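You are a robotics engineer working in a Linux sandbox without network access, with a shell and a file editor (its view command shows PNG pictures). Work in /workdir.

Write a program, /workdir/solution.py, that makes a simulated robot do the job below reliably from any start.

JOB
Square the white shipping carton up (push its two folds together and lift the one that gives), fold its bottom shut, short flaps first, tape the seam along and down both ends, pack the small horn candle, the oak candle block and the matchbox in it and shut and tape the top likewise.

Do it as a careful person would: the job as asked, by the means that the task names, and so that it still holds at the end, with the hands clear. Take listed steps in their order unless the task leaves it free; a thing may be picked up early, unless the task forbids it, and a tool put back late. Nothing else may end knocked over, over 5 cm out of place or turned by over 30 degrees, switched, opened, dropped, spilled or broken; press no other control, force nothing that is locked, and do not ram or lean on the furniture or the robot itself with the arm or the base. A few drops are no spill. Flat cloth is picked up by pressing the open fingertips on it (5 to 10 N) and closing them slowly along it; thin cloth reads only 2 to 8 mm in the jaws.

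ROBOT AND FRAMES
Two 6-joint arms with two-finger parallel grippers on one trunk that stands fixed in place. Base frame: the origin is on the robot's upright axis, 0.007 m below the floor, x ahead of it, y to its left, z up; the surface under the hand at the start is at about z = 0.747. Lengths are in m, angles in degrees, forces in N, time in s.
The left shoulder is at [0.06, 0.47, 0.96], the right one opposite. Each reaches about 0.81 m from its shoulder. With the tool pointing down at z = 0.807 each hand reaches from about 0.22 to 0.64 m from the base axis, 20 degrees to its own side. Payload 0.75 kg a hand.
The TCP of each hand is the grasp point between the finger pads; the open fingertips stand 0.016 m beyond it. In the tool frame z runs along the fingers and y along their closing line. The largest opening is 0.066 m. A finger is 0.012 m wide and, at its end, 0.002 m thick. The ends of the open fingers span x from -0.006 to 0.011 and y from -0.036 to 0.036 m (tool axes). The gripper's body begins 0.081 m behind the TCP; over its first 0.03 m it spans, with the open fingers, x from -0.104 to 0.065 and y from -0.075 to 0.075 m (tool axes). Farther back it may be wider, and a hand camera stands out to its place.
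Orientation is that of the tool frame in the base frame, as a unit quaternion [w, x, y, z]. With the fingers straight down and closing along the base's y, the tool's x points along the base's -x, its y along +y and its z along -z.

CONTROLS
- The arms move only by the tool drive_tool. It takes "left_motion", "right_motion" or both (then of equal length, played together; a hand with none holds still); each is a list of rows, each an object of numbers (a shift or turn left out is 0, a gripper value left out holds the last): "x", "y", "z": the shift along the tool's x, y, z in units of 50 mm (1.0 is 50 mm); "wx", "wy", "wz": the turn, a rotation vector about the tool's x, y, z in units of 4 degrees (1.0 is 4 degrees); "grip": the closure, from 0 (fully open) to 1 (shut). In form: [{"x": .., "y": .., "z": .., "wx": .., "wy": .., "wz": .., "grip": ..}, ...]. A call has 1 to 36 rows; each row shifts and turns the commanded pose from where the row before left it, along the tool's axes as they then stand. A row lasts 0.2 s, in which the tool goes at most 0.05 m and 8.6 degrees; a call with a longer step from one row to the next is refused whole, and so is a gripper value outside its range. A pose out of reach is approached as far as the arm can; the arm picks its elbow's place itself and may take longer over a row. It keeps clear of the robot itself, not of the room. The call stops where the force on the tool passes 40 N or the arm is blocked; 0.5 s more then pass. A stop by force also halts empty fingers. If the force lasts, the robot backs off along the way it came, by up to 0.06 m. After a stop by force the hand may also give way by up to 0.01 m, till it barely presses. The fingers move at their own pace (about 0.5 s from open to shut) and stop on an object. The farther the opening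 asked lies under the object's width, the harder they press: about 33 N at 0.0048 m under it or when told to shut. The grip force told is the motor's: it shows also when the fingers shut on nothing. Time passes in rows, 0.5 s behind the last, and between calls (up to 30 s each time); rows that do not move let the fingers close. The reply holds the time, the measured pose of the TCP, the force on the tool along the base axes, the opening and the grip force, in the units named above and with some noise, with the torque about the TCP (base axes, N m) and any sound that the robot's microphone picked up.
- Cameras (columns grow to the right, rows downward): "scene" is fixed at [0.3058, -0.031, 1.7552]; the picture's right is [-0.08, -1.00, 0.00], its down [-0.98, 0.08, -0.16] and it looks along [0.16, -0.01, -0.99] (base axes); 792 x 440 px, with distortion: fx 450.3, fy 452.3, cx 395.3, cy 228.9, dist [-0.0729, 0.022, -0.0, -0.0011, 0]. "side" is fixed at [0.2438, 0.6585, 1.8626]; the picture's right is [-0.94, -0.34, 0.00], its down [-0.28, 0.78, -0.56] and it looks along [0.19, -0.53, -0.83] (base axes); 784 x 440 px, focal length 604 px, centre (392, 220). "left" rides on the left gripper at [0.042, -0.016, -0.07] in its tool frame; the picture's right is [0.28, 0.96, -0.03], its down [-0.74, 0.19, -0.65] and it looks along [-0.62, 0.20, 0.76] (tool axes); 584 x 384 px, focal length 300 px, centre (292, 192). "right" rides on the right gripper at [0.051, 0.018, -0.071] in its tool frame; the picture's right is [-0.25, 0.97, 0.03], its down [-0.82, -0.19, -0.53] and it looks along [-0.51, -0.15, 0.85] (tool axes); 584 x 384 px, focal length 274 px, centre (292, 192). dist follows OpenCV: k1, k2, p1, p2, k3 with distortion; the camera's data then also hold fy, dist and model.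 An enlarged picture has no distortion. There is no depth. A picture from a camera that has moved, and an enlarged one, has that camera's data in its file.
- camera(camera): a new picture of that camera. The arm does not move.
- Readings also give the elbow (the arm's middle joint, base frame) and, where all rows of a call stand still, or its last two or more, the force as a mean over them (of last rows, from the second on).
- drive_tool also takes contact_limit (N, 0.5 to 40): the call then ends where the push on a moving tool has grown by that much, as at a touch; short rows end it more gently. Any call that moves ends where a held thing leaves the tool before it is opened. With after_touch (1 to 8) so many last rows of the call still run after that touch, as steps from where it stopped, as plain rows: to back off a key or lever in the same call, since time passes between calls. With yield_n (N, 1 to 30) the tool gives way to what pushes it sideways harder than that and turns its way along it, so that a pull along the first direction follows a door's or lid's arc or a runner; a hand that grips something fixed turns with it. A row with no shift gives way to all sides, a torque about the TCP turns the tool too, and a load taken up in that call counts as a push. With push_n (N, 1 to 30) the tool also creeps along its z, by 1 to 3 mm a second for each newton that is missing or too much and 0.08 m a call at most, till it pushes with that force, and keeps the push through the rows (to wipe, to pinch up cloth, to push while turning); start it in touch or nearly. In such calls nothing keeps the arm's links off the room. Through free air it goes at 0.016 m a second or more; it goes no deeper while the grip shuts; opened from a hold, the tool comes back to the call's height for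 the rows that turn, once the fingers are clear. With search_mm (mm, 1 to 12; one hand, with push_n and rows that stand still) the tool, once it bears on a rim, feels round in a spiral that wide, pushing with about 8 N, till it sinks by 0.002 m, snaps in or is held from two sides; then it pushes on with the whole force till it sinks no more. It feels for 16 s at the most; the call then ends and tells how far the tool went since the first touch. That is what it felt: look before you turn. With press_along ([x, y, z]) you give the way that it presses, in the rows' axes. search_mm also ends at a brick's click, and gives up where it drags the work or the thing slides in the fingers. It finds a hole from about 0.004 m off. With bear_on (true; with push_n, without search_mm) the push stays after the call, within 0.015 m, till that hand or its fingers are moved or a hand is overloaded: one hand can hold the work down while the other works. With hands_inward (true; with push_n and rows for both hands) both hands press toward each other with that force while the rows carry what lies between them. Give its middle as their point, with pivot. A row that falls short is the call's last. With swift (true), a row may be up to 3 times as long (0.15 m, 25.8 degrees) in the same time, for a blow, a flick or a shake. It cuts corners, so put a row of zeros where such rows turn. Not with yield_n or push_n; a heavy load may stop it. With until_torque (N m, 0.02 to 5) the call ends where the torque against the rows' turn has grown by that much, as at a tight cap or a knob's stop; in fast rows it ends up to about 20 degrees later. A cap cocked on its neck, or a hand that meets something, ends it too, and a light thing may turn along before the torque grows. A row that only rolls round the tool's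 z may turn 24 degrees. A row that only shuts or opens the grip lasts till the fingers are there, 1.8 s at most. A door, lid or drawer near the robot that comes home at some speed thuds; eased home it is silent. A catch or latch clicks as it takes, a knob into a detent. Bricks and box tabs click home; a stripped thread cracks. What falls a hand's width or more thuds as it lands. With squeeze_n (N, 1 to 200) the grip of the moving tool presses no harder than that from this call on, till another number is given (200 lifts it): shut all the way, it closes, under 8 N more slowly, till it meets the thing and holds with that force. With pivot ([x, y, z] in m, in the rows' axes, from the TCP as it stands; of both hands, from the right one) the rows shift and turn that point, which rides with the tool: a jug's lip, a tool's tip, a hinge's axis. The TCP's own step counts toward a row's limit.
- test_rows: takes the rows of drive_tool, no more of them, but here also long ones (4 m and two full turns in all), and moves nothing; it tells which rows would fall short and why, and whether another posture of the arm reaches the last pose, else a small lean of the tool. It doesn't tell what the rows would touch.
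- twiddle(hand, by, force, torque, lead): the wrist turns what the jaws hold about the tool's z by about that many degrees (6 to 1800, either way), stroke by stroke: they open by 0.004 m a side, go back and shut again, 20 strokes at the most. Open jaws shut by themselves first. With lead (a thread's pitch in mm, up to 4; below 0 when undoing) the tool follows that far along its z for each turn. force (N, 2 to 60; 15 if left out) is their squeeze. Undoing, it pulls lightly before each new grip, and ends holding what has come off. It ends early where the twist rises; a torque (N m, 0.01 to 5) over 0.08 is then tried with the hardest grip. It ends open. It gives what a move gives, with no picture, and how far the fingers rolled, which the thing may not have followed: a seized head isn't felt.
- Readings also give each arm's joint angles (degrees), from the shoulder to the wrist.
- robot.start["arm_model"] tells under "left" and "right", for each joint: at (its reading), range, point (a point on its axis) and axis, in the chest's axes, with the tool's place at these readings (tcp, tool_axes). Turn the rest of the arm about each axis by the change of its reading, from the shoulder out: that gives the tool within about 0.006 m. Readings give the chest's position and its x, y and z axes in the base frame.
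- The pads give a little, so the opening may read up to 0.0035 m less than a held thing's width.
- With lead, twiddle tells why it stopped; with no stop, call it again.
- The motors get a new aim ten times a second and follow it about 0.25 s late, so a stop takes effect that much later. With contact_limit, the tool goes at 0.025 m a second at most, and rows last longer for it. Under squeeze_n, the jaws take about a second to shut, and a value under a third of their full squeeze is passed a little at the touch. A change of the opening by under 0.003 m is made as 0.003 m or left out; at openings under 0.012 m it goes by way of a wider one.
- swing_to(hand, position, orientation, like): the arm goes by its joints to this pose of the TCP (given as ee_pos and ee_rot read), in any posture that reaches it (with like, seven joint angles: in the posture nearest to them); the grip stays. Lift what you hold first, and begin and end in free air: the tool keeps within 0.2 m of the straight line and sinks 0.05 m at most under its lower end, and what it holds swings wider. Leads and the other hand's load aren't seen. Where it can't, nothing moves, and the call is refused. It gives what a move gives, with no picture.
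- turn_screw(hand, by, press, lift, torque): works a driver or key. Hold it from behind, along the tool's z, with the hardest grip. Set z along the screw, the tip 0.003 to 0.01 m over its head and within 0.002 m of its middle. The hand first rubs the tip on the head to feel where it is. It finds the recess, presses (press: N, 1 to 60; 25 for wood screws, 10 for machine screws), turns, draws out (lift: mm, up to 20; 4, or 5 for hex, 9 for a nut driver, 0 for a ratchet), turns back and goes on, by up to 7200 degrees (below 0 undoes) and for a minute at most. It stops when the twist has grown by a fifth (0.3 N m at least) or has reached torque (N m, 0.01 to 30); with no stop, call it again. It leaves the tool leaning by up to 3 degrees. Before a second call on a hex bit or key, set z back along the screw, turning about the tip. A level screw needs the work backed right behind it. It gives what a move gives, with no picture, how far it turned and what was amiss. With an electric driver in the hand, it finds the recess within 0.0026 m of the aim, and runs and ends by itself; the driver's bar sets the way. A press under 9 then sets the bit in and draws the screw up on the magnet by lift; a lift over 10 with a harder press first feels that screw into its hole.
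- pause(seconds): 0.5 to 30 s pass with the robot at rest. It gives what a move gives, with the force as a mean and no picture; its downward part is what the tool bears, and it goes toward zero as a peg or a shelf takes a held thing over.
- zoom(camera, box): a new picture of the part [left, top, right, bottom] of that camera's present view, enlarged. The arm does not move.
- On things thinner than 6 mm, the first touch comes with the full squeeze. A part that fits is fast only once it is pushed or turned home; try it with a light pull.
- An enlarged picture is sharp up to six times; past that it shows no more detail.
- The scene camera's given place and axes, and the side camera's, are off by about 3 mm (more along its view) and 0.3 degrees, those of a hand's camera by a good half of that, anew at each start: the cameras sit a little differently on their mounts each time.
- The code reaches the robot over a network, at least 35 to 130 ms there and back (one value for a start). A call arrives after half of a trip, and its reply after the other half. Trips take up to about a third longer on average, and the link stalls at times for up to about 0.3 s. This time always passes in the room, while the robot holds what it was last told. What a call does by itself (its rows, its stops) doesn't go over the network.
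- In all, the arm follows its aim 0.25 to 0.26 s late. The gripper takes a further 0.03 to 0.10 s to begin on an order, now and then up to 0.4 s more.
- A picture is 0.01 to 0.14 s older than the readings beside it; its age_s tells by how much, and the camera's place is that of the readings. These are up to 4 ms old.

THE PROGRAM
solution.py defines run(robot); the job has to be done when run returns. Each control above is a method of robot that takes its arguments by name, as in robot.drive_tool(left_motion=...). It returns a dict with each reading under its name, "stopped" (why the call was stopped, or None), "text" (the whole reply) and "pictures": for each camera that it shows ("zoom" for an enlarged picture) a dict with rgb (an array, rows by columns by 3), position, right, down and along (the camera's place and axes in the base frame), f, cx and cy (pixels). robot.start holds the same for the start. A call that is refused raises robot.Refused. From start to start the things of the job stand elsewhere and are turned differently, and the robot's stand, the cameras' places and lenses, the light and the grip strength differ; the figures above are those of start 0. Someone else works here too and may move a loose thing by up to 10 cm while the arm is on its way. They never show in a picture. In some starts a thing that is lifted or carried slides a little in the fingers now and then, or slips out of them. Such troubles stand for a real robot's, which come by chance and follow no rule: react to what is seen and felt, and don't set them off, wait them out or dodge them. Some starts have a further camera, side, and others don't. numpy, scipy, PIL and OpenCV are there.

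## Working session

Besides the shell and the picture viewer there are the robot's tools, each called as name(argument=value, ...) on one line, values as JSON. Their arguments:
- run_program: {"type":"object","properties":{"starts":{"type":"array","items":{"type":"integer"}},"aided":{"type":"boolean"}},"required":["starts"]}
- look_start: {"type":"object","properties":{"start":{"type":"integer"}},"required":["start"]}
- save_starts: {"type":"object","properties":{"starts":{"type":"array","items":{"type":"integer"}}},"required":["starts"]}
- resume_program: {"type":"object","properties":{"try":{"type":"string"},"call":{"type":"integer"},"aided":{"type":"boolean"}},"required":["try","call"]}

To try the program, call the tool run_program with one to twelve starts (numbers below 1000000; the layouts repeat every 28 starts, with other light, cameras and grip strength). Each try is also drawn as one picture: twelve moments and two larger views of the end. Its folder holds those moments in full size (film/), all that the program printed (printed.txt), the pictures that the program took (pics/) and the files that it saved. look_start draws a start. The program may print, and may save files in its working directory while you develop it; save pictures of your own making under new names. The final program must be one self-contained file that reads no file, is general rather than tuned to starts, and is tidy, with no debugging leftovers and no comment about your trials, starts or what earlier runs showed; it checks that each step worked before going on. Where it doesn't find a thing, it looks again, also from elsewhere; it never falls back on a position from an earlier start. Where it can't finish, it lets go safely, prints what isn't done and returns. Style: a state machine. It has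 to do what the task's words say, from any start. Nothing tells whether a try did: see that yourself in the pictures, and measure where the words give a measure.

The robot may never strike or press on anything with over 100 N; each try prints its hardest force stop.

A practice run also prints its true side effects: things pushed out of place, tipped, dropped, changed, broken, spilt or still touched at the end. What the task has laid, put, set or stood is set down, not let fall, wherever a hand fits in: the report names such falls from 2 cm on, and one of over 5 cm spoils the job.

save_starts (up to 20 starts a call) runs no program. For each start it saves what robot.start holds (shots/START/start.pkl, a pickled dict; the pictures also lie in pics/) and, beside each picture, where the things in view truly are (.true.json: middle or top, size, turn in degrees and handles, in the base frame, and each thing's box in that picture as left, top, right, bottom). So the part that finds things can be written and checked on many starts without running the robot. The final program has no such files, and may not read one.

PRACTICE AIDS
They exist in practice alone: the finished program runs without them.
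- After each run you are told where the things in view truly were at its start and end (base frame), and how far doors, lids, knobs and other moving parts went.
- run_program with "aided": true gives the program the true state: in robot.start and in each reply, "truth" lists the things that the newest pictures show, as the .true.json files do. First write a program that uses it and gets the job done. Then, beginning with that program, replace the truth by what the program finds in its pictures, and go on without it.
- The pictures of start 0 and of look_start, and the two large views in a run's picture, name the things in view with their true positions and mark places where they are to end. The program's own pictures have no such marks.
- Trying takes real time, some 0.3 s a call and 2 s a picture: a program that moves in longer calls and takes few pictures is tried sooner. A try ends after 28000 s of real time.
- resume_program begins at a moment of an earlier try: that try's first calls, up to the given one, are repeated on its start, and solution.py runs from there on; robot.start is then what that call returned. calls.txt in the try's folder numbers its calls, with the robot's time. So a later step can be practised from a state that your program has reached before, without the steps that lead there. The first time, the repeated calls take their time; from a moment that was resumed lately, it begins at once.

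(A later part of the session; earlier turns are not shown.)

```bash
cd /workdir && sed -n 122,160p src/60_job.py; cat src/40_body.py src/50_watch.py
```

```text
        pairs += [(left(push=push), right(max(angle, start), push=push)) for angle, push in strokes
                  if push == 0 or angle > start - 2.5]
        pairs += [(left(0.01), right(15, 0.01)), (left(0.01, 0.09), right(15, 0.01, 0.08))]
        return dict(zip(self.arms, map(list, zip(*pairs))))

    def open_up(self):
        runs = self.approach(lambda *option: self.opening_runs(self.carton, *option), *OPENING_OPTIONS)
        self.descend(part(runs, 0, -10), 0.015)
        self.move(part(runs, -10), 0.07)
        flat = self.carton
        self.see_carton(flat.opened(23), flat)
        return self.stand_up if self.carton.corner > 14 else self.open_up

    def standing_run(self, carton, slope):
        """The right hand slips a finger under the upper long bottom flap, pinches it and lets the carton hang."""
        flap, away = carton.flap(2, BOTTOM), -unit(level(carton.R[:, 2]))
        u = cross(away, Z)
        hinge = flap.hinge + u * ((carton.centre - flap.hinge) @ u)
        pinch = hinge + (Z * sin(slope) - away * cos(slope)) * 0.04

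        def hand(angle):
            return frame(away * cos(angle) - Z * sin(angle), x=u)

        finger = TIP + Y * OPEN / 2
        run = [placed(hinge - away * back + Z * up, hand(slope), OPEN, at=finger)
               for back, up in ((0.09, 0.05), (0.09, -0.015), (0.062, -0.015))]
        run.append(placed(pinch, hand(slope), OPEN, at=PAD))
        goal = self.standing_place()
        flap = goal.flap(2)
        down = placed(flap.point(0.04) + flap.crease * ((goal.centre - flap.hinge) @ flap.crease),
                      frame(-Z, x=goal.R[:, 0]), 0, at=PAD)
        lifted, over = placed(pinch + Z * 0.08 + away * 0.02, hand(slope + 4), 0, at=PAD), backed(down, 0.03)
        return {self.right: run + [lifted, backed(blend(lifted, over, 0.5), 0, Z * 0.02), over, down]}

    def standing_place(self):
        hanging = Carton(ZERO, frame(Z, x=-Y), 20).resting(self.table)
        return self.spot(hanging, UPRIGHT)

    def stand_up(self):


# ---------------------------------------------------------------- moving

PLATFORM = Box(vec(-0.33, 0, 0.33), np.eye(3), vec(0.5, 1, 0.5))
CLUTTER = 0.075   # nothing that lies on the table is higher
OUTSIDE = -0.56   # the right arm does not swing out beyond its shoulder
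BACK = 0.67       # tall things stand at the back of the table


def blend(a, b, t):
    """The way point at the fraction t from a to b; b's point `at` goes straight."""
    R = a.R @ exp_rot(log_rot(a.R.T @ b.R) * t)
    point = (a.p + a.R @ b.at) * (1 - t) + (b.p + b.R @ b.at) * t
    return placed(point, R, b.opening, a.force * (1 - t) + b.force * t, b.at)


def part(runs, first, last=None):
    return {arm: run[first:last] for arm, run in runs.items()}


def closure(opening):
    return float(np.clip(1 - opening / OPEN, 0, 1))


class Body:
    """Turns way points into rows and plays them."""

    def __init__(self, robot):
        self.robot = robot
        self.left, self.right = self.arms = Arm('left'), Arm('right')
        self.table = 0.742
        self.carton = self.reply = None
        self.take(robot.start if 'left_ee_pos' in robot.start else robot.pause(seconds=0.5))
        for arm in self.arms:
            arm.stand()

    def other(self, arm):
        return self.right if arm is self.left else self.left

    def take(self, reply):
        self.reply = reply
        if 'left_ee_pos' in reply:
            for arm in self.arms:
                arm.take(reply)
        return reply

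    def wait(self, seconds):
        self.take(self.robot.pause(seconds=seconds))

    def anchor(self, arm):
        """Gives the arm a commanded pose that is known exactly."""
        arm.stand()
        p, R = arm.aim(arm.q, ZERO, TIP)
        x, y, z, w = Rotation.from_matrix(R).as_quat()
        self.take(self.robot.swing_to(
            hand=arm.name, position=p.tolist(), orientation=[float(v) for v in (w, x, y, z)],
            like=np.insert(np.degrees(arm.read), 2, 0).tolist()))
        arm.command = p, R

    def move(self, ways, speed=0.14, spin=30, rest=0, **options):
        """Takes the arms in `ways` through their way points, in step with each other."""
        ways = {arm: w if isinstance(w, list) else [w] for arm, w in ways.items()}
        steps = {arm: [(arm.q, arm.way)] for arm in ways}
        for i in range(max(map(len, ways.values()))):
            legs = {arm: (steps[arm][-1][1], w[min(i, len(w) - 1)]) for arm, w in ways.items()}
            seconds = max(max(norm(b.p - a.p) / speed, norm(b.p - a.p + (b.R - a.R) @ b.at) / speed,
                              angle_between(a.R, b.R) / spin, norm(b.force - a.force) / 20)
                          for a, b in legs.values())
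            count = max(1, int(np.ceil(seconds / 0.2 - 0.05)))
            for arm, (a, b) in legs.items():
                for k in range(count):
                    way = blend(a, b, (k + 1) / count)
                    q = arm.solve(way, steps[arm][-1][0])
                    if q is None or np.abs(q - steps[arm][-1][0]).max() > 1.6:
                        raise Trouble('the %s hand cannot reach %s' % (arm.name, np.round(way.p, 3)))
                    steps[arm].append((q, way))
        return self.play({arm: s[1:] + s[-1:] * rest for arm, s in steps.items()}, **options)

    def sweep(self, arm, path, opening):
        """Takes the arm through a list of postures."""
        steps, last = [], arm.q
        pace = 1 if arm.grip is None else 0.6
        for a, b in zip([arm.q] + path, path):
            count = int(np.degrees(np.abs(b - a).max()) * 2) + 1
            for k in range(1, count + 1):
                q = a + (b - a) * k / count
                (p, R), (p0, R0) = arm.true_pose(q), arm.true_pose(last)
                if k == count or max(norm(p - p0) / 0.03, angle_between(R, R0) / 6.3, max(abs(q - last)) / 0.16) > pace:
                    steps.append((q, Way(p, R, opening)))
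                    last = q
        self.play({arm: steps})
        if np.abs(arm.read - arm.q).max() > 0.6:
            self.anchor(arm)
            raise Trouble('the %s arm took another posture' % arm.name)

    def wring(self, arm, points, goal):
        """Turns the wrist over by its joints, on the way through these points of `goal.at` to the goal."""
        postures = arm.postures(goal)
        if not postures:
            raise Trouble('the %s hand cannot reach %s' % (arm.name, np.round(goal.p, 3)))
        last = min(postures, key=lambda q: norm(q - arm.q))
        points = np.array([arm.way.p + arm.way.R @ goal.at, *points, goal.p + goal.R @ goal.at])
        steps, q = [], arm.q
        for t in np.linspace(0, 1, 12 + int(np.abs(last - arm.q).max() / 0.15))[1:]:
            target = [np.interp(t, np.linspace(0, 1, len(points)), values) for values in points.T]
            q = np.r_[q[:3], (arm.q + (last - arm.q) * t)[3:]]
            for _ in range(4):
                p, R = arm.true_pose(q)
                point, (joints, axes) = p + R @ goal.at, arm.chain(q)[2:]
                q[:3] += np.linalg.solve(np.cross(axes[:3], point - joints[:3]).T, target - point)
            steps.append((q, Way(*arm.true_pose(q), at=goal.at)))
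        self.play({arm: steps})

    def play(self, steps, **options):
        """Plays (posture, way point) steps; False if a move that feels its way met something."""
        rows = {arm: [] for arm in steps}
        for i in range(len(next(iter(steps.values())))):
            aims = {arm: arm.aim(s[i][0], s[i][1].force, s[i][1].at) for arm, s in steps.items()}
            parts = 1 + int(max(max(norm(p - arm.command[0]) / 0.049, angle_between(R, arm.command[1]) / 8.5)
                                for arm, (p, R) in aims.items()))
            for arm, (p, R) in aims.items():
                p0, R0 = arm.command
                spin = log_rot(R0.T @ R) / parts
                arm.command, arm.way = (p, R), steps[arm][i][1]
                for k in range(parts):
                    shift = (R0 @ exp_rot(spin * k)).T @ (p - p0) / parts
                    values = np.r_[shift / 0.05, np.degrees(spin) / 4].tolist()
                    row = dict(zip(('x', 'y', 'z', 'wx', 'wy', 'wz'), values))
                    if arm.way.opening is not None:
                        row['grip'] = closure(arm.way.opening)
                    rows[arm].append(row)
        total = len(next(iter(rows.values())))
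        for first in range(0, total, 36):
            motions = {arm.name + '_motion': r[first:first + 36] for arm, r in rows.items()}
            reply = self.take(self.robot.drive_tool(**motions, **options))
            if reply['stopped'] or 'out of reach' in reply['text']:
                for arm in self.arms:
                    self.anchor(arm)
                if reply['stopped'] and 'contact_limit' in options:
                    return False
                raise Trouble(reply['stopped'] or 'a pose was out of reach')
        return True

    def settle(self, *arms, within=0.0015):
        """Takes out what the free arms still lie off their way points."""
        for _ in range(2):
            off = [arm for arm in arms if norm(arm.point(arm.way.at) - arm.way.p - arm.way.R @ arm.way.at) > within]
            if not off:
                return
            for arm in off:
                arm.bias = np.clip(arm.bias + 0.8 * (arm.read - arm.q), -0.02, 0.02)
                arm.q = arm.read
            self.move({arm: arm.way for arm in off})

    def jaws(self, opening, *arms, **options):
        return self.move({arm: arm.way._replace(opening=opening) for arm in arms}, rest=1, **options)

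    def slack(self, arm, q):
        """The room that a posture has to spare toward each thing that a travelling arm keeps off."""
        other, balls = self.other(arm), arm.balls(q)
        return vec(box_gap(balls[7:], [PLATFORM]) - 0.015,
                   np.min(balls[:, 2] - balls[:, 3]) - self.table - CLUTTER,
                   np.min(balls[:, 1] - balls[:, 3]) - OUTSIDE,
                   BACK - np.max(balls[:, 0] + balls[:, 3]),
                   box_gap(balls, self.carton and self.carton.boxes) - 0.025,
                   ball_gap(balls, other.balls(other.q)) - 0.03,
                   ball_gap(balls[:10], balls[14:]) - 0.005)

    def route(self, arm, goal):
        """Postures by which the arm gets to the posture `goal` without touching anything."""
        ends = [(arm.balls(q), self.slack(arm, q)) for q in (arm.q, goal)]

        def clear(q):
            balls = arm.balls(q)
            needed = np.min([slack + 0.12 * np.abs(balls - end).max() for end, slack in ends], axis=0)
            return np.all(self.slack(arm, q) > np.minimum(needed, 0) - 0.004)

        def length(*path):
            return sum(np.abs(arm.balls(a) - arm.balls(b)).max() + 0.05 * norm(a - b) for a, b in zip(path, path[1:]))

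        def passable(*path):
            return all(clear(a + (b - a) * t) for a, b in zip(path, path[1:])
                       for t in np.linspace(0, 1, int(length(a, b) / 0.02) + 3)[1:-1])

        if passable(arm.q, goal):
            return [goal]
        dice = np.random.default_rng(0)
        trees, routes = ([[arm.q]], [[goal]]), []
        for attempt in range(600):
            a, b = (tree[dice.integers(len(tree))][-1] for tree in trees)
            near = a + (b - a) * np.clip(dice.uniform(-0.4, 1.4), 0, 1)
            p, R = arm.true_pose(near)
            spread = min(0.05 + attempt / 500, 0.15)
            via = arm.solve(Way(p + (dice.normal(size=3) * 0.7 + Z * 0.7 - R[:, 2] * 0.5) * spread,
                                exp_rot(dice.normal(size=3) * spread * 2.5) @ R), near)
            if via is None or not clear(via):
                continue
            links = []
            for tree in trees:
                nearest = tree[:1] + sorted(tree[1:], key=lambda path: norm(path[-1] - via))[:3]
                link = next((path + [via] for path in nearest if passable(path[-1], via)), None)
                if link:
                    tree.append(link)
                    links.append(link)
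            if len(links) == 2:
                routes.append(links[0] + links[1][-2::-1])
            if len(routes) > 5 - attempt / 15 and routes:
                return min(routes, key=lambda path: length(*path))[1:]
        raise Trouble('the %s arm finds no free way' % arm.name)

    def travel(self, arm, goal, opening=None):
        arm.bias = np.zeros(6)
        self.sweep(arm, self.route(arm, goal), opening)

    def retire(self, arm):
        self.travel(arm, arm.postures(Way(vec(0.4, -0.4 * arm.sign, 1.02), leaning(X, 15)))[0])

    def reach(self, runs):
        """Takes the arms through free air to where their runs begin, in postures that suit the whole runs."""
        paths = {arm: arm.plan(run)[1] for arm, run in runs.items()}
        if not all(paths.values()):
            raise Trouble('the work is out of reach')

        def gap(arm):
            other = self.other(arm)
            return min(ball_gap(arm.balls(q), other.balls(other.q)) for q in paths[arm][:1 if other in runs else None])

        order = sorted(runs, key=gap, reverse=True)
        if gap(order[0]) < 0.06 and not self.other(order[0]).busy:
            self.retire(self.other(order[0]))
        for arm in order:
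            self.travel(arm, paths[arm][0], runs[arm][0].opening)


# ---------------------------------------------------------------- looking

class Watch(Body):
    """Takes pictures and keeps track of where things are."""

    def __init__(self, robot):
        super().__init__(robot)
        self.stands = {name: Stand() for name in robot.start['pictures'] if name in ('scene', 'side')}
        carriers = dict(self.stands, left=self.left, right=self.right)
        self.survey = [View(picture, carriers[name], self.arms) for name, picture in robot.start['pictures'].items()]
        self.mounts = {view.carrier: view.mount for view in self.survey}
        self.ground, self.things, self.sighting = None, {}, []

    def hand_views(self, *arms):
        self.wait(0.5)
        return [View(self.take(self.robot.camera(camera=arm.name))['pictures'][arm.name], arm, self.arms)
                for arm in arms]

    def room_views(self, target=None, radius=0.2):
        """Pictures from the fixed cameras, enlarged round the target if there is one."""
        views = []
        for name, stand in self.stands.items():
            if target is None:
                views.append(View(self.take(self.robot.camera(camera=name))['pictures'][name], stand, self.arms))
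                continue
            whole = next(view for view in self.survey if view.carrier is stand)
            size = vec(*whole.rgb.shape[1::-1])
            half = size * min(0.5, radius * whole.focal[1] / norm(target - whole.place()) / size[1])
            middle = whole.project(target)
            if np.all(np.abs(middle - size / 2) < size / 2):
                middle = np.clip(middle, half, size - half)
                reply = self.take(self.robot.zoom(camera=name, box=np.r_[middle - half, middle + half].astype(int).tolist()))
                views.append(View(reply['pictures']['zoom'], stand, self.arms))
        return views

    def viewpoints(self, arm, target, distance, lean, spare=0.0):
        """The free postures from which the arm's camera sees the target past its fingers, the best first."""
        position, axes = self.mounts[arm]
        gaze = unit(axes[:, 2] - 0.22 * axes[:, 1])
        options = itertools.product((0, 0.08, 0.16, 0.24), (0, -17, 17, 32), range(-165, 180, 15))
        for farther, steeper, aside in sorted(options, key=lambda o: o[0] / 0.08 + abs(o[1]) / 25 + abs(o[2]) / 150):
            R = leaning(heading(bearing(target - arm.shoulder) + aside), lean + steeper)
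            easy, path = arm.plan([Way(target - R @ (position + gaze * (distance + farther)), R)])
            if easy > 0 and path[0][4] > 0 and self.slack(arm, path[0]).min() > spare:
                yield path[0]

    def tour(self, arm, target, count, distance=0.28):
        """So many pictures of the target, from poses as different as they can be."""
        postures = np.array(list(itertools.islice(self.viewpoints(arm, target, distance, 0, 0.025), count ** 2 * 2)))
        if not len(postures):
            return []
        weights = vec(2, 2, 2, 1.5, 1.5, 0.7)
        chosen = [int(np.argmin(np.linalg.norm(postures - np.median(postures, axis=0), axis=1)))]
        while len(chosen) < min(count, len(postures)):
            chosen.append(int(cdist(postures * weights, postures[chosen] * weights).min(axis=1).argmax()))
        views = []
        while chosen:
            nearest = min(chosen, key=lambda i: np.abs(postures[i] - arm.q).max())
            chosen.remove(nearest)
            self.travel(arm, postures[nearest], OPEN)
            views += self.hand_views(arm)
        return views

    def look_at(self, target, distance, lean):
        """Pictures of the target from the fixed cameras and from each free hand."""
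        arms = []
        for arm in sorted(self.arms, key=lambda arm: norm(arm.way.p - target)):
            posture = None if arm.busy else next(self.viewpoints(arm, target, distance, lean), None)
            if posture is not None:
                self.travel(arm, posture, OPEN)
                arms.append(arm)
        return self.hand_views(*arms) + self.room_views(target)

    def look_round(self):
        """Finds the flat carton, and by it the table's height and the errors of arms and cameras."""
        middle = find_flat(self.survey, self.table)[0].centre
        self.survey += self.tour(self.left, vec(0.48, 0.6, self.table), 2, 0.36)
        self.survey += self.tour(self.right, middle, 6)
        self.survey += self.tour(self.right, middle - Y * 0.28, 2, 0.33)
        self.survey += self.room_views()
        self.survey += self.tour(self.left, middle + Y * 0.3 + X * 0.03, 3)
        self.survey += self.tour(self.left, middle + Y * 0.08, 5)
        flats = find_flat(self.survey, self.table)
        found = calibrate(self.survey, max(flats, key=lambda flat: calibrate(self.survey, flat).support))
        if found.support < 0.4:
            raise Trouble('the flat carton is not to be seen')
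        self.carton, self.table = found.shape, found.shape.centre[2] - FLAT_HEIGHT
        self.ground = Ground(self.survey, self.table, self.carton)
        for arm in self.arms:
            arm.way = Way(*arm.true_pose(arm.q))

    def clutter(self, but=None):
        """Balls that fill the loose things on the table."""
        return np.vstack([vec(9, 9, 9, 0)] + [thing.balls for kind, thing in self.things.items() if kind is not but])

    def seek(self, views, kind, region):
        """Searches a region of the plan, beside the carton and the other things."""
        points = PLAN[region] + Z * (self.table + 0.006)
        region[region] = ((box_distance(points, self.carton.boxes) > 0.006)
                          & (cdist(points[:, :2], self.clutter(kind)[:, :2]).min(axis=1) > 0.03))
        return search(views, kind, self.table, region)

    def find(self, kind, near=None):
        """Finds a thing anywhere on the table, or near where it was, from more and more sides."""
        if near is None:
            views, region = list(self.survey), self.ground.room > (-0.04 if kind is Gun else 0.005)
        else:
            views, region = self.look_at(near, 0.3, 0), np.linalg.norm(PLAN - level(near), axis=2) < 0.17
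        for count in (2, 3, 0):
            found = self.seek(views, kind, region)
            if found.support > kind.sure * (1 if count else 0.75):
                self.things[kind] = found.shape
                return
            target = found.shape.centre if near is None else near
            views += self.tour(self.left if target[1] > 0 else self.right, target, count, 0.25)
        raise Trouble('the %s is not to be seen' % kind.name)

    def see_thing(self, kind, arm):
        """Makes sure from close by that a thing still lies where it was."""
        thing = self.things[kind]
        found = fit_thing(self.hand_views(arm), thing, 0.006)
        if found.support > 0.45 and found.count >= 8:
            self.things[kind] = found.shape
        else:
            self.find(kind, thing.centre)

    def see_carton(self, *guesses):
        """Looks at the carton and takes the guess that turns out right, corrected."""
        guesses = [guess.resting(self.table) for guess in guesses or [self.carton]]
        self.carton = guesses[0]
        self.sighting = self.look_at(self.carton.centre + Z * 0.03, 0.36, 15)
        self.carton = self.recognise(self.sighting, guesses).shape

    def see_flat(self, guess):
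        self.sighting = self.look_at(guess.centre, 0.4, 0)
        self.carton = self.recognise(self.sighting, [guess] + find_flat(self.sighting, self.table)).shape

    def recognise(self, views, guesses):
        return max((fit_carton(views, guess, 0.02) for guess in guesses), key=lambda found: found.support)

    def glance(self, *arms):
        """Makes sure from where the hands are that the carton still stands where it was."""
        views = self.hand_views(*arms) + self.room_views(self.carton.centre)
        found = fit_carton(views, self.carton, 0.008, 0.3)
        if found.support > 0.35 and np.abs(found.shape.corners() - self.carton.corners()).max() < 0.007:
            self.carton = fit_carton(views + self.sighting, found.shape, 0.002, 0.3).shape
        else:
            self.see_carton()
```

```bash
cd /workdir && cat src/00_head.py src/20_carton.py exp/j1.py exp/dev2.py tools/b.sh; cat /tmp/d.py
```

```text
"""Sets a shipping carton up, tapes its bottom, packs it and tapes its top."""
import itertools
from collections import namedtuple
from functools import cached_property, lru_cache

import cv2
import numpy as np
from scipy.interpolate import CubicSpline
from scipy.spatial.distance import cdist
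from scipy.spatial.transform import Rotation

X, Y, Z = np.eye(3)
ZERO = np.zeros(3)


class Trouble(Exception):
    """A step did not work."""


# ---------------------------------------------------------------- geometry

def vec(*values):
    return np.array(values, float)


def norm(v):
    return float(np.sqrt(np.dot(v, v)))


def unit(v):
    return v / norm(v)


def cos(degrees):
    return np.cos(np.radians(degrees))


def sin(degrees):
    return np.sin(np.radians(degrees))


def cross(a, b):
    return vec(a[1] * b[2] - a[2] * b[1], a[2] * b[0] - a[0] * b[2], a[0] * b[1] - a[1] * b[0])


def heading(degrees):
    return vec(cos(degrees), sin(degrees), 0)


def bearing(v):
    return float(np.degrees(np.arctan2(v[1], v[0])))


def wrap(degrees, period=360):
    return (degrees + period / 2) % period - period / 2


def exp_rot(v):
    return cv2.Rodrigues(np.asarray(v, float))[0]


def log_rot(R):
    return Rotation.from_matrix(R).as_rotvec()


def turn(axis, degrees):
    return exp_rot(unit(axis) * np.radians(degrees))


def angle_between(R1, R2):
    return float(np.degrees(np.arccos(np.clip((np.sum(R1 * R2) - 1) / 2, -1, 1))))


def frame(z, x=None, y=None):
    """Axes with the given z, and x or y as near as can be to the given one."""
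    z = unit(z)
    x = unit(cross(y, z)) if x is None else unit(x - z * (x @ z))
    return np.column_stack([x, cross(z, x), z])



def leaning(toward, lean):
    """Axes of a hand that points down and `lean` degrees toward that side, its bulky back up."""
    return frame(toward * sin(lean) - Z * cos(lean), y=cross(Z, toward))


def level(v):
    return v * (X + Y)


Box = namedtuple('Box', 'centre R half')


def box_distance(points, boxes):
    """How far each point lies outside the nearest box."""
    centres, axes, halves = (np.array(part) for part in zip(*boxes))
    local = np.einsum('pbi,bij->pbj', points[:, None] - centres, axes)
    beyond = np.abs(local) - halves
    return (np.linalg.norm(np.maximum(beyond, 0), axis=2) + np.minimum(beyond.max(axis=2), 0)).min(axis=1)


def shadowed(points, rays, boxes):
    """Whether the ray from each point meets a box."""
    centres, axes, halves = (np.array(part) for part in zip(*boxes))
    local = np.einsum('pbi,bij->pbj', points[:, None] - centres, axes)
    way = np.einsum('pi,bij->pbj', rays, axes) + 1e-12
    enter, leave = -local / way - halves / np.abs(way), -local / way + halves / np.abs(way)
    return np.any(np.maximum(enter.max(axis=2), 0) < leave.min(axis=2), axis=1)


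def ball_gap(a, b):
    return float((cdist(a[:, :3], b[:, :3]) - a[:, 3:] - b[:, 3]).min())


def box_gap(balls, boxes):
    return float((box_distance(balls[:, :3], boxes) - balls[:, 3]).min()) if boxes else 1.0


# ---------------------------------------------------------------- the carton

LENGTH, WIDTH, HALF_WALL, FLAP, BOARD = 0.22, 0.15, 0.0505, 0.076, 0.004
FLAT_CORNER, FLAT_HEIGHT = 2.0, 0.0066   # the flat carton gapes a little; the height of its middle
BOTTOM, TOP = 0, 1
LONG, SHORT = (0, 2), (1, 3)


def strokes_round(corners, counts):
    """Cuts the sides of a polygon into so many strokes each, of five points each."""
    corners = np.array(corners, float)
    sides = zip(corners, np.roll(corners, -1, axis=0), counts)
    return np.vstack([a + (b - a) * ((np.arange(5 * n) + 0.7) / (5 * n + 0.4)).reshape(n, 5, 1) for a, b, n in sides])


def panel_strokes():
    """Strokes round both faces of the twelve panels, anticlockwise and in half sizes, and their panels."""
    strokes = [strokes_round([(-s, s, -1), (-s, s, 1), (s, s, 1), (s, s, -1)], [3, 8 if panel % 2 == 0 else 6] * 2)
               for panel in range(12) for s in (1, -1)]
    return np.vstack(strokes), np.repeat(np.arange(24) // 2, [len(s) for s in strokes])


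PANEL_STROKES, PANEL_OF = panel_strokes()


class Flap(namedtuple('Flap', 'hinge out axis angle half')):
    """A flap: the middle of its crease, its wall's outward normal, the way it points when unfolded."""

    @property
    def crease(self):
        """The axis about which it folds inward."""
        return cross(self.out, self.axis)

    def along(self, angle=None):
        angle = self.angle if angle is None else angle
        return self.axis * cos(angle) - self.out * sin(angle)

    def normal(self, angle=None):
        return cross(self.along(angle), self.crease)

    def point(self, radius, angle=None):
        return self.hinge + self.along(angle) * radius


class Carton:
    """The tube of four walls with its eight flaps.

    Its x runs along the long walls and its z toward the bottom flaps; `corner` is the
    angle between its walls.
    """

    ink = vec(0.5, -0.4, -0.8)

    def __init__(self, centre, R, corner, folds=None):
        self.centre, self.R, self.corner = centre, R, corner
        self.folds = np.zeros((2, 4)) if folds is None else np.array(folds, float)

    @staticmethod
    def lying(centre, yaw, corner):
        return Carton(centre, frame(cross(heading(yaw), Z), y=Z), corner)

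    def moved(self, Q, pivot, step=ZERO):
        return Carton(pivot + Q @ (self.centre - pivot) + step, Q @ self.R, self.corner, self.folds)

    def nudged(self, x):
        """Shifted by x[:3], turned by x[3:6], opened by x[6] and with its flaps folded on by the rest."""
        rise = self.R[2] @ (heading(self.corner + x[6]) - heading(self.corner)) * WIDTH / 2
        return Carton(self.centre + x[:3] + Z * rise, exp_rot(np.radians(x[3:6])) @ self.R,
                      self.corner + x[6], self.folds + x[7:].reshape(2, 4))

    def resting(self, table):
        """Set level on the table."""
        up = max(np.vstack([self.R.T, -self.R.T]), key=lambda axis: axis[2])
        tilt = cross(up, Z)
        carton = self.moved(exp_rot(tilt / np.sinc(np.arcsin(norm(tilt)) / np.pi)), self.centre)
        lowest = min(box.centre[2] - np.abs(box.R[2]) @ box.half for box in carton.boxes)
        return carton.moved(np.eye(3), ZERO, Z * (table - lowest))

    def opened(self, corner):
        return Carton(self.centre, self.R, corner, self.folds)

    def folded(self, walls, angles):
        """With the upper flaps of these walls at other angles."""
        carton = self.opened(self.corner)
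        carton.folds[self.upper, list(walls)] = angles
        return carton

    def stood(self, x, y, yaw):
        """Slid to that place and turned the shorter way till it runs along that yaw."""
        return self.moved(turn(Z, wrap(yaw - bearing(self.R[:, 0]), 180)), self.centre, level(vec(x, y, 0) - self.centre))

    def lengthwise(self, direction):
        """Its long axis, by the end that points more in that direction."""
        return unit(level(self.R[:, 0])) * np.sign(self.R[:, 0] @ direction)

    def corners(self):
        long = self.R[:, 0] * LENGTH / 2
        short = self.R @ heading(self.corner) * WIDTH / 2
        return self.centre + np.array([-long - short, long - short, long + short, short - long])

    @property
    def upper(self):
        return BOTTOM if self.R[2, 2] > 0 else TOP

    def flap(self, wall, end=None):
        end = self.upper if end is None else end
        a, b = self.corners()[[wall, (wall + 1) % 4]]
        out = cross(unit(b - a), self.R[:, 2])
        axis = self.R[:, 2] * (1 if end == BOTTOM else -1)
        hinge = (a + b + out * BOARD) / 2 + axis * (HALF_WALL - BOARD * (wall in SHORT))
        return Flap(hinge, out, axis, self.folds[end, wall], norm(b - a) / 2 - 0.003)

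    def facing(self, direction, walls, end=None):
        return max((self.flap(wall, end) for wall in walls), key=lambda flap: flap.out @ direction)

    @property
    def lid(self):
        """The middle of its upper side when that is shut."""
        return self.centre + self.flap(0).axis * (HALF_WALL + BOARD / 2)

    @cached_property
    def boxes(self):
        """The walls, the bottom flaps and the top flaps."""
        walls, flaps = [], []
        for end, wall in itertools.product((BOTTOM, TOP), range(4)):
            f = self.flap(wall, end)
            flaps.append(Box(f.point(FLAP / 2), np.column_stack([f.crease, f.normal(), f.along()]),
                             vec(f.half, BOARD / 2, FLAP / 2)))
            if end == BOTTOM:
                height = (f.hinge - self.centre) @ f.axis
                walls.append(Box(f.hinge - f.axis * height, np.column_stack([f.crease, f.out, f.axis]),
                                 vec(f.half + 0.003, BOARD / 2, height)))
        return walls + flaps

    @cached_property
    def faces(self):
        """The strokes round the panels' broad faces, and those faces' normals."""
        centres, axes, halves = (np.array(part)[PANEL_OF] for part in zip(*self.boxes))
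        strokes = centres[:, None] + np.einsum('gij,gkj->gki', axes, PANEL_STROKES * halves[:, None])
        return strokes, axes[:, :, 1] * PANEL_STROKES[:, 0, 1:2]

    def outline(self, eye):
        return self.faces[0]

    def visible(self, strokes, eye):
        middles = strokes.mean(axis=1)
        rays = (eye - middles) / np.linalg.norm(eye - middles, axis=1)[:, None]
        level = PANEL_STROKES[:, :, 2].mean(axis=1)
        on_wall = PANEL_OF < 4
        fold = self.folds[np.where(on_wall, level < 0, PANEL_OF // 4 - 1), PANEL_OF % 4]
        unbent = ((level < -0.999) | on_wall & (level > 0.999)) & (np.abs(fold) < 35)
        seen = (np.sum(self.faces[1] * rays, axis=1) > 0.15) & ~unbent
        seen[seen] = ~shadowed(middles[seen] + self.faces[1][seen] * 0.0005, rays[seen], self.boxes)
        return seen

AID=set(open('/workdir/exp/aid.txt').read().split())
def mm(v): return (np.asarray(v)*1e3).round().astype(int)
def cdiff(C,T): return f"d{mm(C.centre-T.centre)} r{np.degrees(log_rot(C.R@T.R.T)).round().astype(int)} c{C.corner-T.corner:.0f} f{(C.folds-T.folds)[T.upper].round().astype(int)}"
class Dev(Job):
    off=ZERO; state=''
    def say(s,*a): log(f'{s.robot.n} t{s.robot.clock:.0f}',*a)
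    def true(s,guess):
        T=truecarton(s.robot,guess); return T and T.moved(np.eye(3),ZERO,s.off)
    def look_round(s):
        super().look_round(); T=s.true(s.carton)
        if T is None and 'c' in s.robot.truth: m=s.robot.moved; s.robot.moved=-1; T=s.true(s.carton); s.robot.moved=m
        if T: s.off=s.carton.centre-T.centre
        s.say('flat',cs(s.carton),'off',mm(s.off),'table',round(s.table,4),list(s.stands))
    def recognise(s,views,guesses):
        f=super().recognise(views,guesses); T=s.true(f.shape); dump((s.state,'see',views,guesses,T,f.shape,s.table),'sights.pkl')
        s.say(' see',cs(T or f.shape),f'{f.support:.2f}/{f.count}',cdiff(f.shape,T) if T else '')
        return f._replace(shape=T) if T and 'carton' in AID else f
    def hand_views(s,*a): s.hv=super().hand_views(*a); return list(s.hv)
    def room_views(s,*a): s.rv=super().room_views(*a); return list(s.rv)
    def glance(s,*arms):
        g=s.carton
        if 'carton' in AID: s.hand_views(*arms); s.room_views(g.centre)
        else: super().glance(*arms)
        T=s.true(s.carton); dump((s.state,'glance',s.hv+s.rv,[g],T,s.carton,s.table),'sights.pkl')
        if T and 'carton' in AID: s.carton=T
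        if np.abs(g.corners()-s.carton.corners()).max()>.004: s.say(' glance moved',cdiff(s.carton,g),cdiff(s.carton,T) if T else '')
    def thing_note(s,tag,kind):
        t=s.robot.truth.get(TN[kind]); a=s.things[kind]
        if t and norm(a.centre-truething(kind,t).centre-s.off)<.0035 and tag!='refind': return
        s.say(' ',tag,kind.__name__,mm(a.centre),round(bearing(a.R[:,0])),tdiff(a,truething(kind,t),s.off) if t else '')
    def see_thing(s,kind,arm):
        g=s.things[kind]; super().see_thing(kind,arm); dump((kind,s.hv,g,s.things[kind],s.robot.truth.get(TN[kind]),s.off),'things.pkl')
        if s.robot.truth: s.thing_note('close',kind)
    def find(s,kind,near=None):
        super().find(kind,near)
        if s.robot.truth or near is not None: s.thing_note('find' if near is None else 'refind',kind)
    def choose(s,build,options,but=None):
        r=super().choose(build,options,but)
        import sys
        if sys._getframe(1).f_code.co_name=='approach' and r[0]<0: s.say('  tight',round(r[0]),[getattr(o,'name',o) for o in r[1]])
        return r
    def see_gun(s,*a):
        g=s.right.grip; super().see_gun(*a); p,R=s.right.pose()
        if 'gun' in AID: s.look_at(g.carried(p,R).at(Gun.roller*.7),.25,50); s.hv=s.hv+Job.hand_views(s,s.right)
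        t=s.robot.truth.get(TN[Gun]); dump((s.hv+s.rv,g,s.right.grip,(p,R),t,s.off,s.carton),'guns.pkl'); s.say(' gun',t)
def run(robot):
    rec=Rec(robot); name='take_stock'
    if robot.start.get('clock',0)>0:
        job,name=next((j,n) for f in sorted(glob.glob('/workdir/runs/*_start'+os.getcwd().split('start')[-1]+'/state_*.pkl'),key=lambda f:(abs(float(f.split('_')[-1][:-4])-robot.start['clock']))) for j,n in loadall(f)); job.robot=rec
        job.wait(.5)
        for a in job.arms: job.anchor(a)
    else: job=Dev(rec)
    state=getattr(job,name); count={}; fails=0
    while state:
        name=job.state=state.__name__; key=name,job.carton and job.carton.upper; count[key]=count.get(key,0)+1
        if 'stop_'+name in AID or count[key]>{'clear':9,'pack':6,'align':6,'flare':5}.get(name,2): break
        job.say(name)
        if name!='take_stock':
            keep=job.survey; job.survey=[v for v in keep[:4]]; dump((job,name),f'state_{rec.n}_{name}_{rec.clock}.pkl'); job.survey=keep
        try: state=state()
        except Trouble as e:
            job.say('TROUBLE',str(e)[:150],[f.name for f in traceback.extract_tb(e.__traceback__)][2:]); fails+=1
            if fails>2: break
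            try: job.let_go(); job.see_carton()
            except Exception: log(traceback.format_exc()[-300:]); break
        except Exception: log(traceback.format_exc()[-700:]); break
    job.say('END')

import pickle, json, builtins, glob, copy, time, os, io, traceback
from scipy.optimize import least_squares
np.set_printoptions(precision=4, suppress=True, linewidth=220)
def log(*a):
    with open('log.txt','a') as f: builtins.print(*a,file=f)
class _P(pickle.Pickler):
    def persistent_id(s,o):
        if isinstance(o,type) and globals().get(o.__name__) is o: return o.__name__
        if isinstance(o,Rec): return 'ROBOT'
class _U(pickle.Unpickler):
    def persistent_load(s,n): return globals().get(n)
def dump(o,name):
    with open(name,'ab') as f: _P(f).dump(o)
def loadall(name):
    o=[]
    with open(name,'rb') as f:
        while 1:
            try: o.append(_U(f).load())
            except EOFError: return o
def unpack(r):
    return dict(r,pictures={n:dict(p,rgb=cv2.imdecode(p['rgb'],1)) for n,p in r['pictures'].items()})
class Rec:
    """records every call; keeps the newest truth"""
    def __init__(s,robot):
        s.robot=robot; s.start=robot.start; s.Refused=robot.Refused; s.truth={}; s.clock=0; s.n=0; s.note('start',{},robot.start)
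    def note(s,name,kw,r):
        s.clock=r.get('clock',s.clock)
        for t in r.get('truth') or []: s.truth[t['name'].replace('white shipping carton','').strip() or 'c']=dict(t,at=s.n)
        if name in('drive_tool','swing_to'): s.moved=s.n
        if r.get('stopped') and 'contact_limit' not in kw: log('STOPPED',s.n,s.clock,r['stopped'][:130])
        ex=[l for l in r['text'].split('\n') if l.strip() and not l.startswith(('left_','right_','chest','clock','stop','taken')) and 'joints allow' not in l and 'cx and cy' not in l]
        if ex and name!='start': log('  !',s.n,' | '.join(ex)[:200])
        if not isinstance(s.robot,Replay):
            dump((name,{k:v for k,v in kw.items() if 'motion' not in k},dict(r,pictures={n:dict(p,rgb=cv2.imencode('.png',np.asarray(p['rgb']),[16,1])[1]) for n,p in (r.get('pictures') or {}).items()})),'rec.pkl')
    def __getattr__(s,name):
        if name=='moved': return 0
        if name.startswith('__'): raise AttributeError(name)
        def call(**kw):
            r=getattr(s.robot,name)(**kw); s.n+=1; s.note(name,kw,r); return r
        return call
class Replay:
    replay=True
    class Refused(Exception): pass
    def __init__(s,folder,at=1): s.L=loadall(folder+'/rec.pkl'); s.start=unpack(s.L[0][2]); s.i=at
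    def __getattr__(s,name):
        def call(**kw):
            n,_,r=s.L[s.i]; assert n==name,(s.i,n,name); s.i+=1; return unpack(r)
        return call
WN=['front','right','back','left']
def truecarton(rec,guess):
    T={n:t for n,t in rec.truth.items() if t['at']>rec.moved}
    names=['c','right wall','back wall','left wall']+[f'{w} {e} flap' for e in('bottom','top') for w in WN]
    if sum(n in T for n in names)<3: return None
    folds=guess.folds.copy(); th=guess.corner
    for i,n in enumerate(names):
        if n in T and i>3: folds.flat[i-4]=T[n]['now']
        elif n in T and i: th=180-T[n]['now'] if i==2 else T[n]['now']
    mk=lambda x: Carton(guess.centre+x[:3],exp_rot(x[3:])@guess.R,th,folds)
    def res(x):
        C=mk(x); B=C.boxes; return np.concatenate([B[i].centre-T[n]['centre'] for i,n in enumerate(names) if n in T]+[C.flap((i-4)%4,(i-4)//4).hinge-T[n]['pivot'] for i,n in enumerate(names) if n in T and i>3]+[x[3:]*1e-4])
    return mk(least_squares(res,np.zeros(6)).x)
def cs(C): return f"{(C.centre*1e3).round().astype(int)} y{bearing(C.R[:,0]):.0f} th{C.corner:.0f} {C.folds.round().astype(int).ravel()}"

def _gs(s): return dict(s.__dict__,rgb=cv2.imencode('.png',s.rgb,[16,1])[1],free=cv2.imencode('.png',s.free.astype(np.uint8))[1])
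def _ss(s,d):
    s.__dict__.update(d); s.rgb=cv2.imdecode(s.rgb,1); s.free=cv2.imdecode(s.free,0).astype(np.float32)
View.__getstate__=_gs; View.__setstate__=_ss
TN={Horn:'small horn candle',Block:'oak candle block',Matchbox:'matchbox',Gun:'red tape gun'}
def truething(kind,t):
    G=vec(*t['centre']); y=t['yaw']
    if kind is Horn: k=t['size'][2]/.125; return Horn(G+(heading(y)*-.019+heading(y-90)*.020-Z*.014)*k,turn(Z,y-90),k)
    if kind is Gun: return Gun(G-heading(y)*.042+heading(y-90)*.017-Z*.029,turn(Z,y))
    return kind(G-Z*t['size'][2]/2,turn(Z,y),t['size'][1]*1e3/kind.breadth)
def tdiff(a,t,off=ZERO): return f"{((a.centre-t.centre-off)@t.R*1e3).round(1)} y{wrap(bearing(a.R[:,0])-bearing(t.R[:,0]),a.symmetry):.1f} k{a.size/t.size:.3f}"
#!/bin/bash
# b.sh [exp file]: builds solution.py from src (+ dev harness + experiment)
cd /workdir; if [ -z "$1" ]; then cat src/*.py > solution.py; else cat src/*.py exp/dev2.py "$@" > solution.py; fi; python3 -m py_compile solution.py; wc -l solution.py
exec(open('/workdir/tools/env.py').read())
for run,name in(('047_start120','clear'),('047_start101','align'),('047_start117','align')):
  L=loadall(f'/workdir/runs/{run}/rec.pkl'); F=sorted(glob.glob(f'/workdir/runs/{run}/state_*'),key=lambda f:int(f.split('_')[2]))
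  for f,g in zip(F,F[1:]):
    n0,n1=int(f.split('_')[2]),int(g.split('_')[2])
    if name not in f or n1==n0: continue
    j,k=loadall(f)[0][0],loadall(g)[0][0]
    B=[x.things[Matchbox].box if name=='clear' else Box(x.carton.centre,turn(Z,bearing(x.carton.R[:,0])),vec(.185,.1265,.0066)) for x in(j,k)]
    if norm(B[0].centre-B[1].centre)<.005: continue
    for a in j.arms:
        I=[i for i in range(n0+1,n1) if L[i][0]=='drive_tool' and L[i][2][a.name+'_width']<.002]
        if len(I)<3: continue
        a.take(L[I[-2]][2]); p0=a.point(HEEL); b=a.balls(a.read,0.); b[:,2]-=p0[2]-j.table; a.take(L[I[-1]][2]); st=level(a.point(HEEL)-p0)/.9
        b=b[b[:,2]-b[:,3]/2<B[0].centre[2]+B[0].half[2]]; d=lambda x:f"{((x.centre-B[0].centre)[:2]*1e3).round()}{wrap(bearing(x.R[:,0])-bearing(B[0].R[:,0])):.0f}"
        print('stroke',(st*1e3).round(),'real',d(B[1]))
        for stance in(.58,.8,1): print('   ',stance,*[d(list(itertools.islice(shoved(B[0],b,st/60,stance,mu),61))[-1]) for mu in(0,.3,.8)])
```

```bash
cd /workdir && cat tools/env.py && grep -n "class Dev" tools/env.py; echo 'class Dev(Job): pass' >> tools/env.py; python3 /tmp/d.py
```

```text
import builtins,glob,pickle,sys,time,os,json
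for _f in sorted(glob.glob('/workdir/src/*.py')): exec(compile(open(_f).read(),_f,'exec'))
np.set_printoptions(precision=4,suppress=True,linewidth=200)
def draw(v,shapes,scale=1,tag='',crop=None):
    im=cv2.resize(np.ascontiguousarray(v.rgb[...,::-1]),None,fx=scale,fy=scale,interpolation=cv2.INTER_CUBIC); v.place()
    for c in cv2.findContours(cv2.resize((v.free<.5).astype(np.uint8),im.shape[1::-1]),0,2)[0]: cv2.polylines(im,[c],1,(255,0,255),1)
    for s,col in zip(shapes,[(0,255,0),(0,255,255),(255,255,0),(0,0,255),(255,0,0)]*3):
        st=s.outline(v.eye); ok=s.visible(st,v.eye)
        for p in v.project(st[ok])[:,::2].reshape(-1,2): cv2.circle(im,tuple(((p+.5)*scale-.5).round().astype(int).tolist()),0 if scale<1.4 else 1,col,-1)
    if crop:
        c=(v.project(shapes[0].centre)+.5)*scale; im=cv2.getRectSubPix(im,(crop,crop),tuple(np.clip(c,0,3000).tolist()))
    cv2.putText(im,tag,(2,12),0,.45,(0,255,255)); return im
def mont(ims,cols,size=None,out='/workdir/v/a.jpg'):
    size=size or ims[0].shape[1::-1]; ims=[cv2.resize(i,size,interpolation=cv2.INTER_AREA) for i in ims]; ims+=[ims[0]*0]*(-len(ims)%cols)
    cv2.imwrite(out,np.vstack([np.hstack(ims[i:i+cols]) for i in range(0,len(ims),cols)]),[1,93])
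exec(compile(open('/workdir/exp/dev2.py').read(),'/workdir/exp/dev2.py','exec')); log=print
LAY=pickle.load(open('/workdir/shots/lay.pkl','rb'))
def start(s): return type('R',(),dict(start=pickle.load(open(f'/workdir/shots/{s}/start.pkl','rb'))))
def rect(v,O,e1,e2,r1,r2,res,dots=True):
    g1,g2=np.meshgrid(np.arange(r1[0],r1[1],res),np.arange(r2[0],r2[1],res)); v.place()
    im=np.ascontiguousarray(sample(v.rgb,v.project(O+g1[...,None]*e1+g2[...,None]*e2))[...,::-1])
    for a in range(int(np.ceil(r1[0]*100)),int(r1[1]*100)+1):
        for b in range(int(np.ceil(r2[0]*100)),int(r2[1]*100)+1):
            if dots: cv2.circle(im,(round((a/100-r1[0])/res),round((b/100-r2[0])/res)),3 if a==b==0 else 1 if a%5==b%5==0 else 0,(255,255,0),-1)
    return im
def survey(s,run='044'): return loadall(glob.glob(f'/workdir/runs/{run}_start{s}/survey.pkl')[0])[0]
def truth0(s):
    T={t['name']:t for t in LAY[s%28]['things']}
    if os.path.exists('/workdir/shots/more.pkl'): T=dict(pickle.load(open('/workdir/shots/more.pkl','rb')).get(s%28,{}),**T)
    return T
SURV=[('044',s) for s in (2,5,12,13,14,17,19,26)]+[('045',s) for s in (40,41,42,33)]
def offset(b,s): return level(b.carton.centre-LAY[s%28]['flat'][0]-.185*LAY[s%28]['flat'][1])
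stroke [51. 79.  0.] real [47. 30.]-19
    0.58 [43. 26.]-51 [43. 24.]-54 [43. 23.]-53
    0.8 [44. 35.]-38 [45. 32.]-40 [45. 32.]-40
    1 [44. 41.]-29 [45. 39.]-31 [45. 39.]-31
stroke [18. 52.  0.] real [24. 23.]-8
    0.58 [25. 12.]-27 [23. 16.]-34 [23. 19.]-42
    0.8 [26. 15.]-21 [23. 21.]-25 [22. 26.]-32
    1 [27. 17.]-15 [23. 24.]-20 [21. 30.]-25
stroke [-25. 224.   0.] real [22. 61.]-42
    0.58 [20. 83.]-41 [28. 84.]-39 [36. 85.]-37
    0.8 [ 16. 114.]-30 [ 27. 113.]-29 [ 30. 113.]-29
    1 [ 11. 135.]-23 [ 22. 134.]-23 [ 23. 134.]-23
stroke [-160.   18.    0.] real [-9. 34.]-34
    0.58 [-48.  51.]-25 [-51.  43.]-27 [-53.  40.]-28
    0.8 [-56.  53.]-15 [-71.  44.]-21 [-75.  39.]-22
    1 [-54.  46.]-9 [-86.  44.]-17 [-91.  37.]-18
stroke [ 59. 182.   0.] real [-16. 146.]18
    0.58 [ 19. 151.]19 [  4. 155.]14 [  4. 155.]14
    0.8 [ 30. 154.]13 [ 17. 157.]11 [ 17. 157.]11
    1 [ 36. 156.]9 [ 25. 159.]8 [ 25. 159.]8
```

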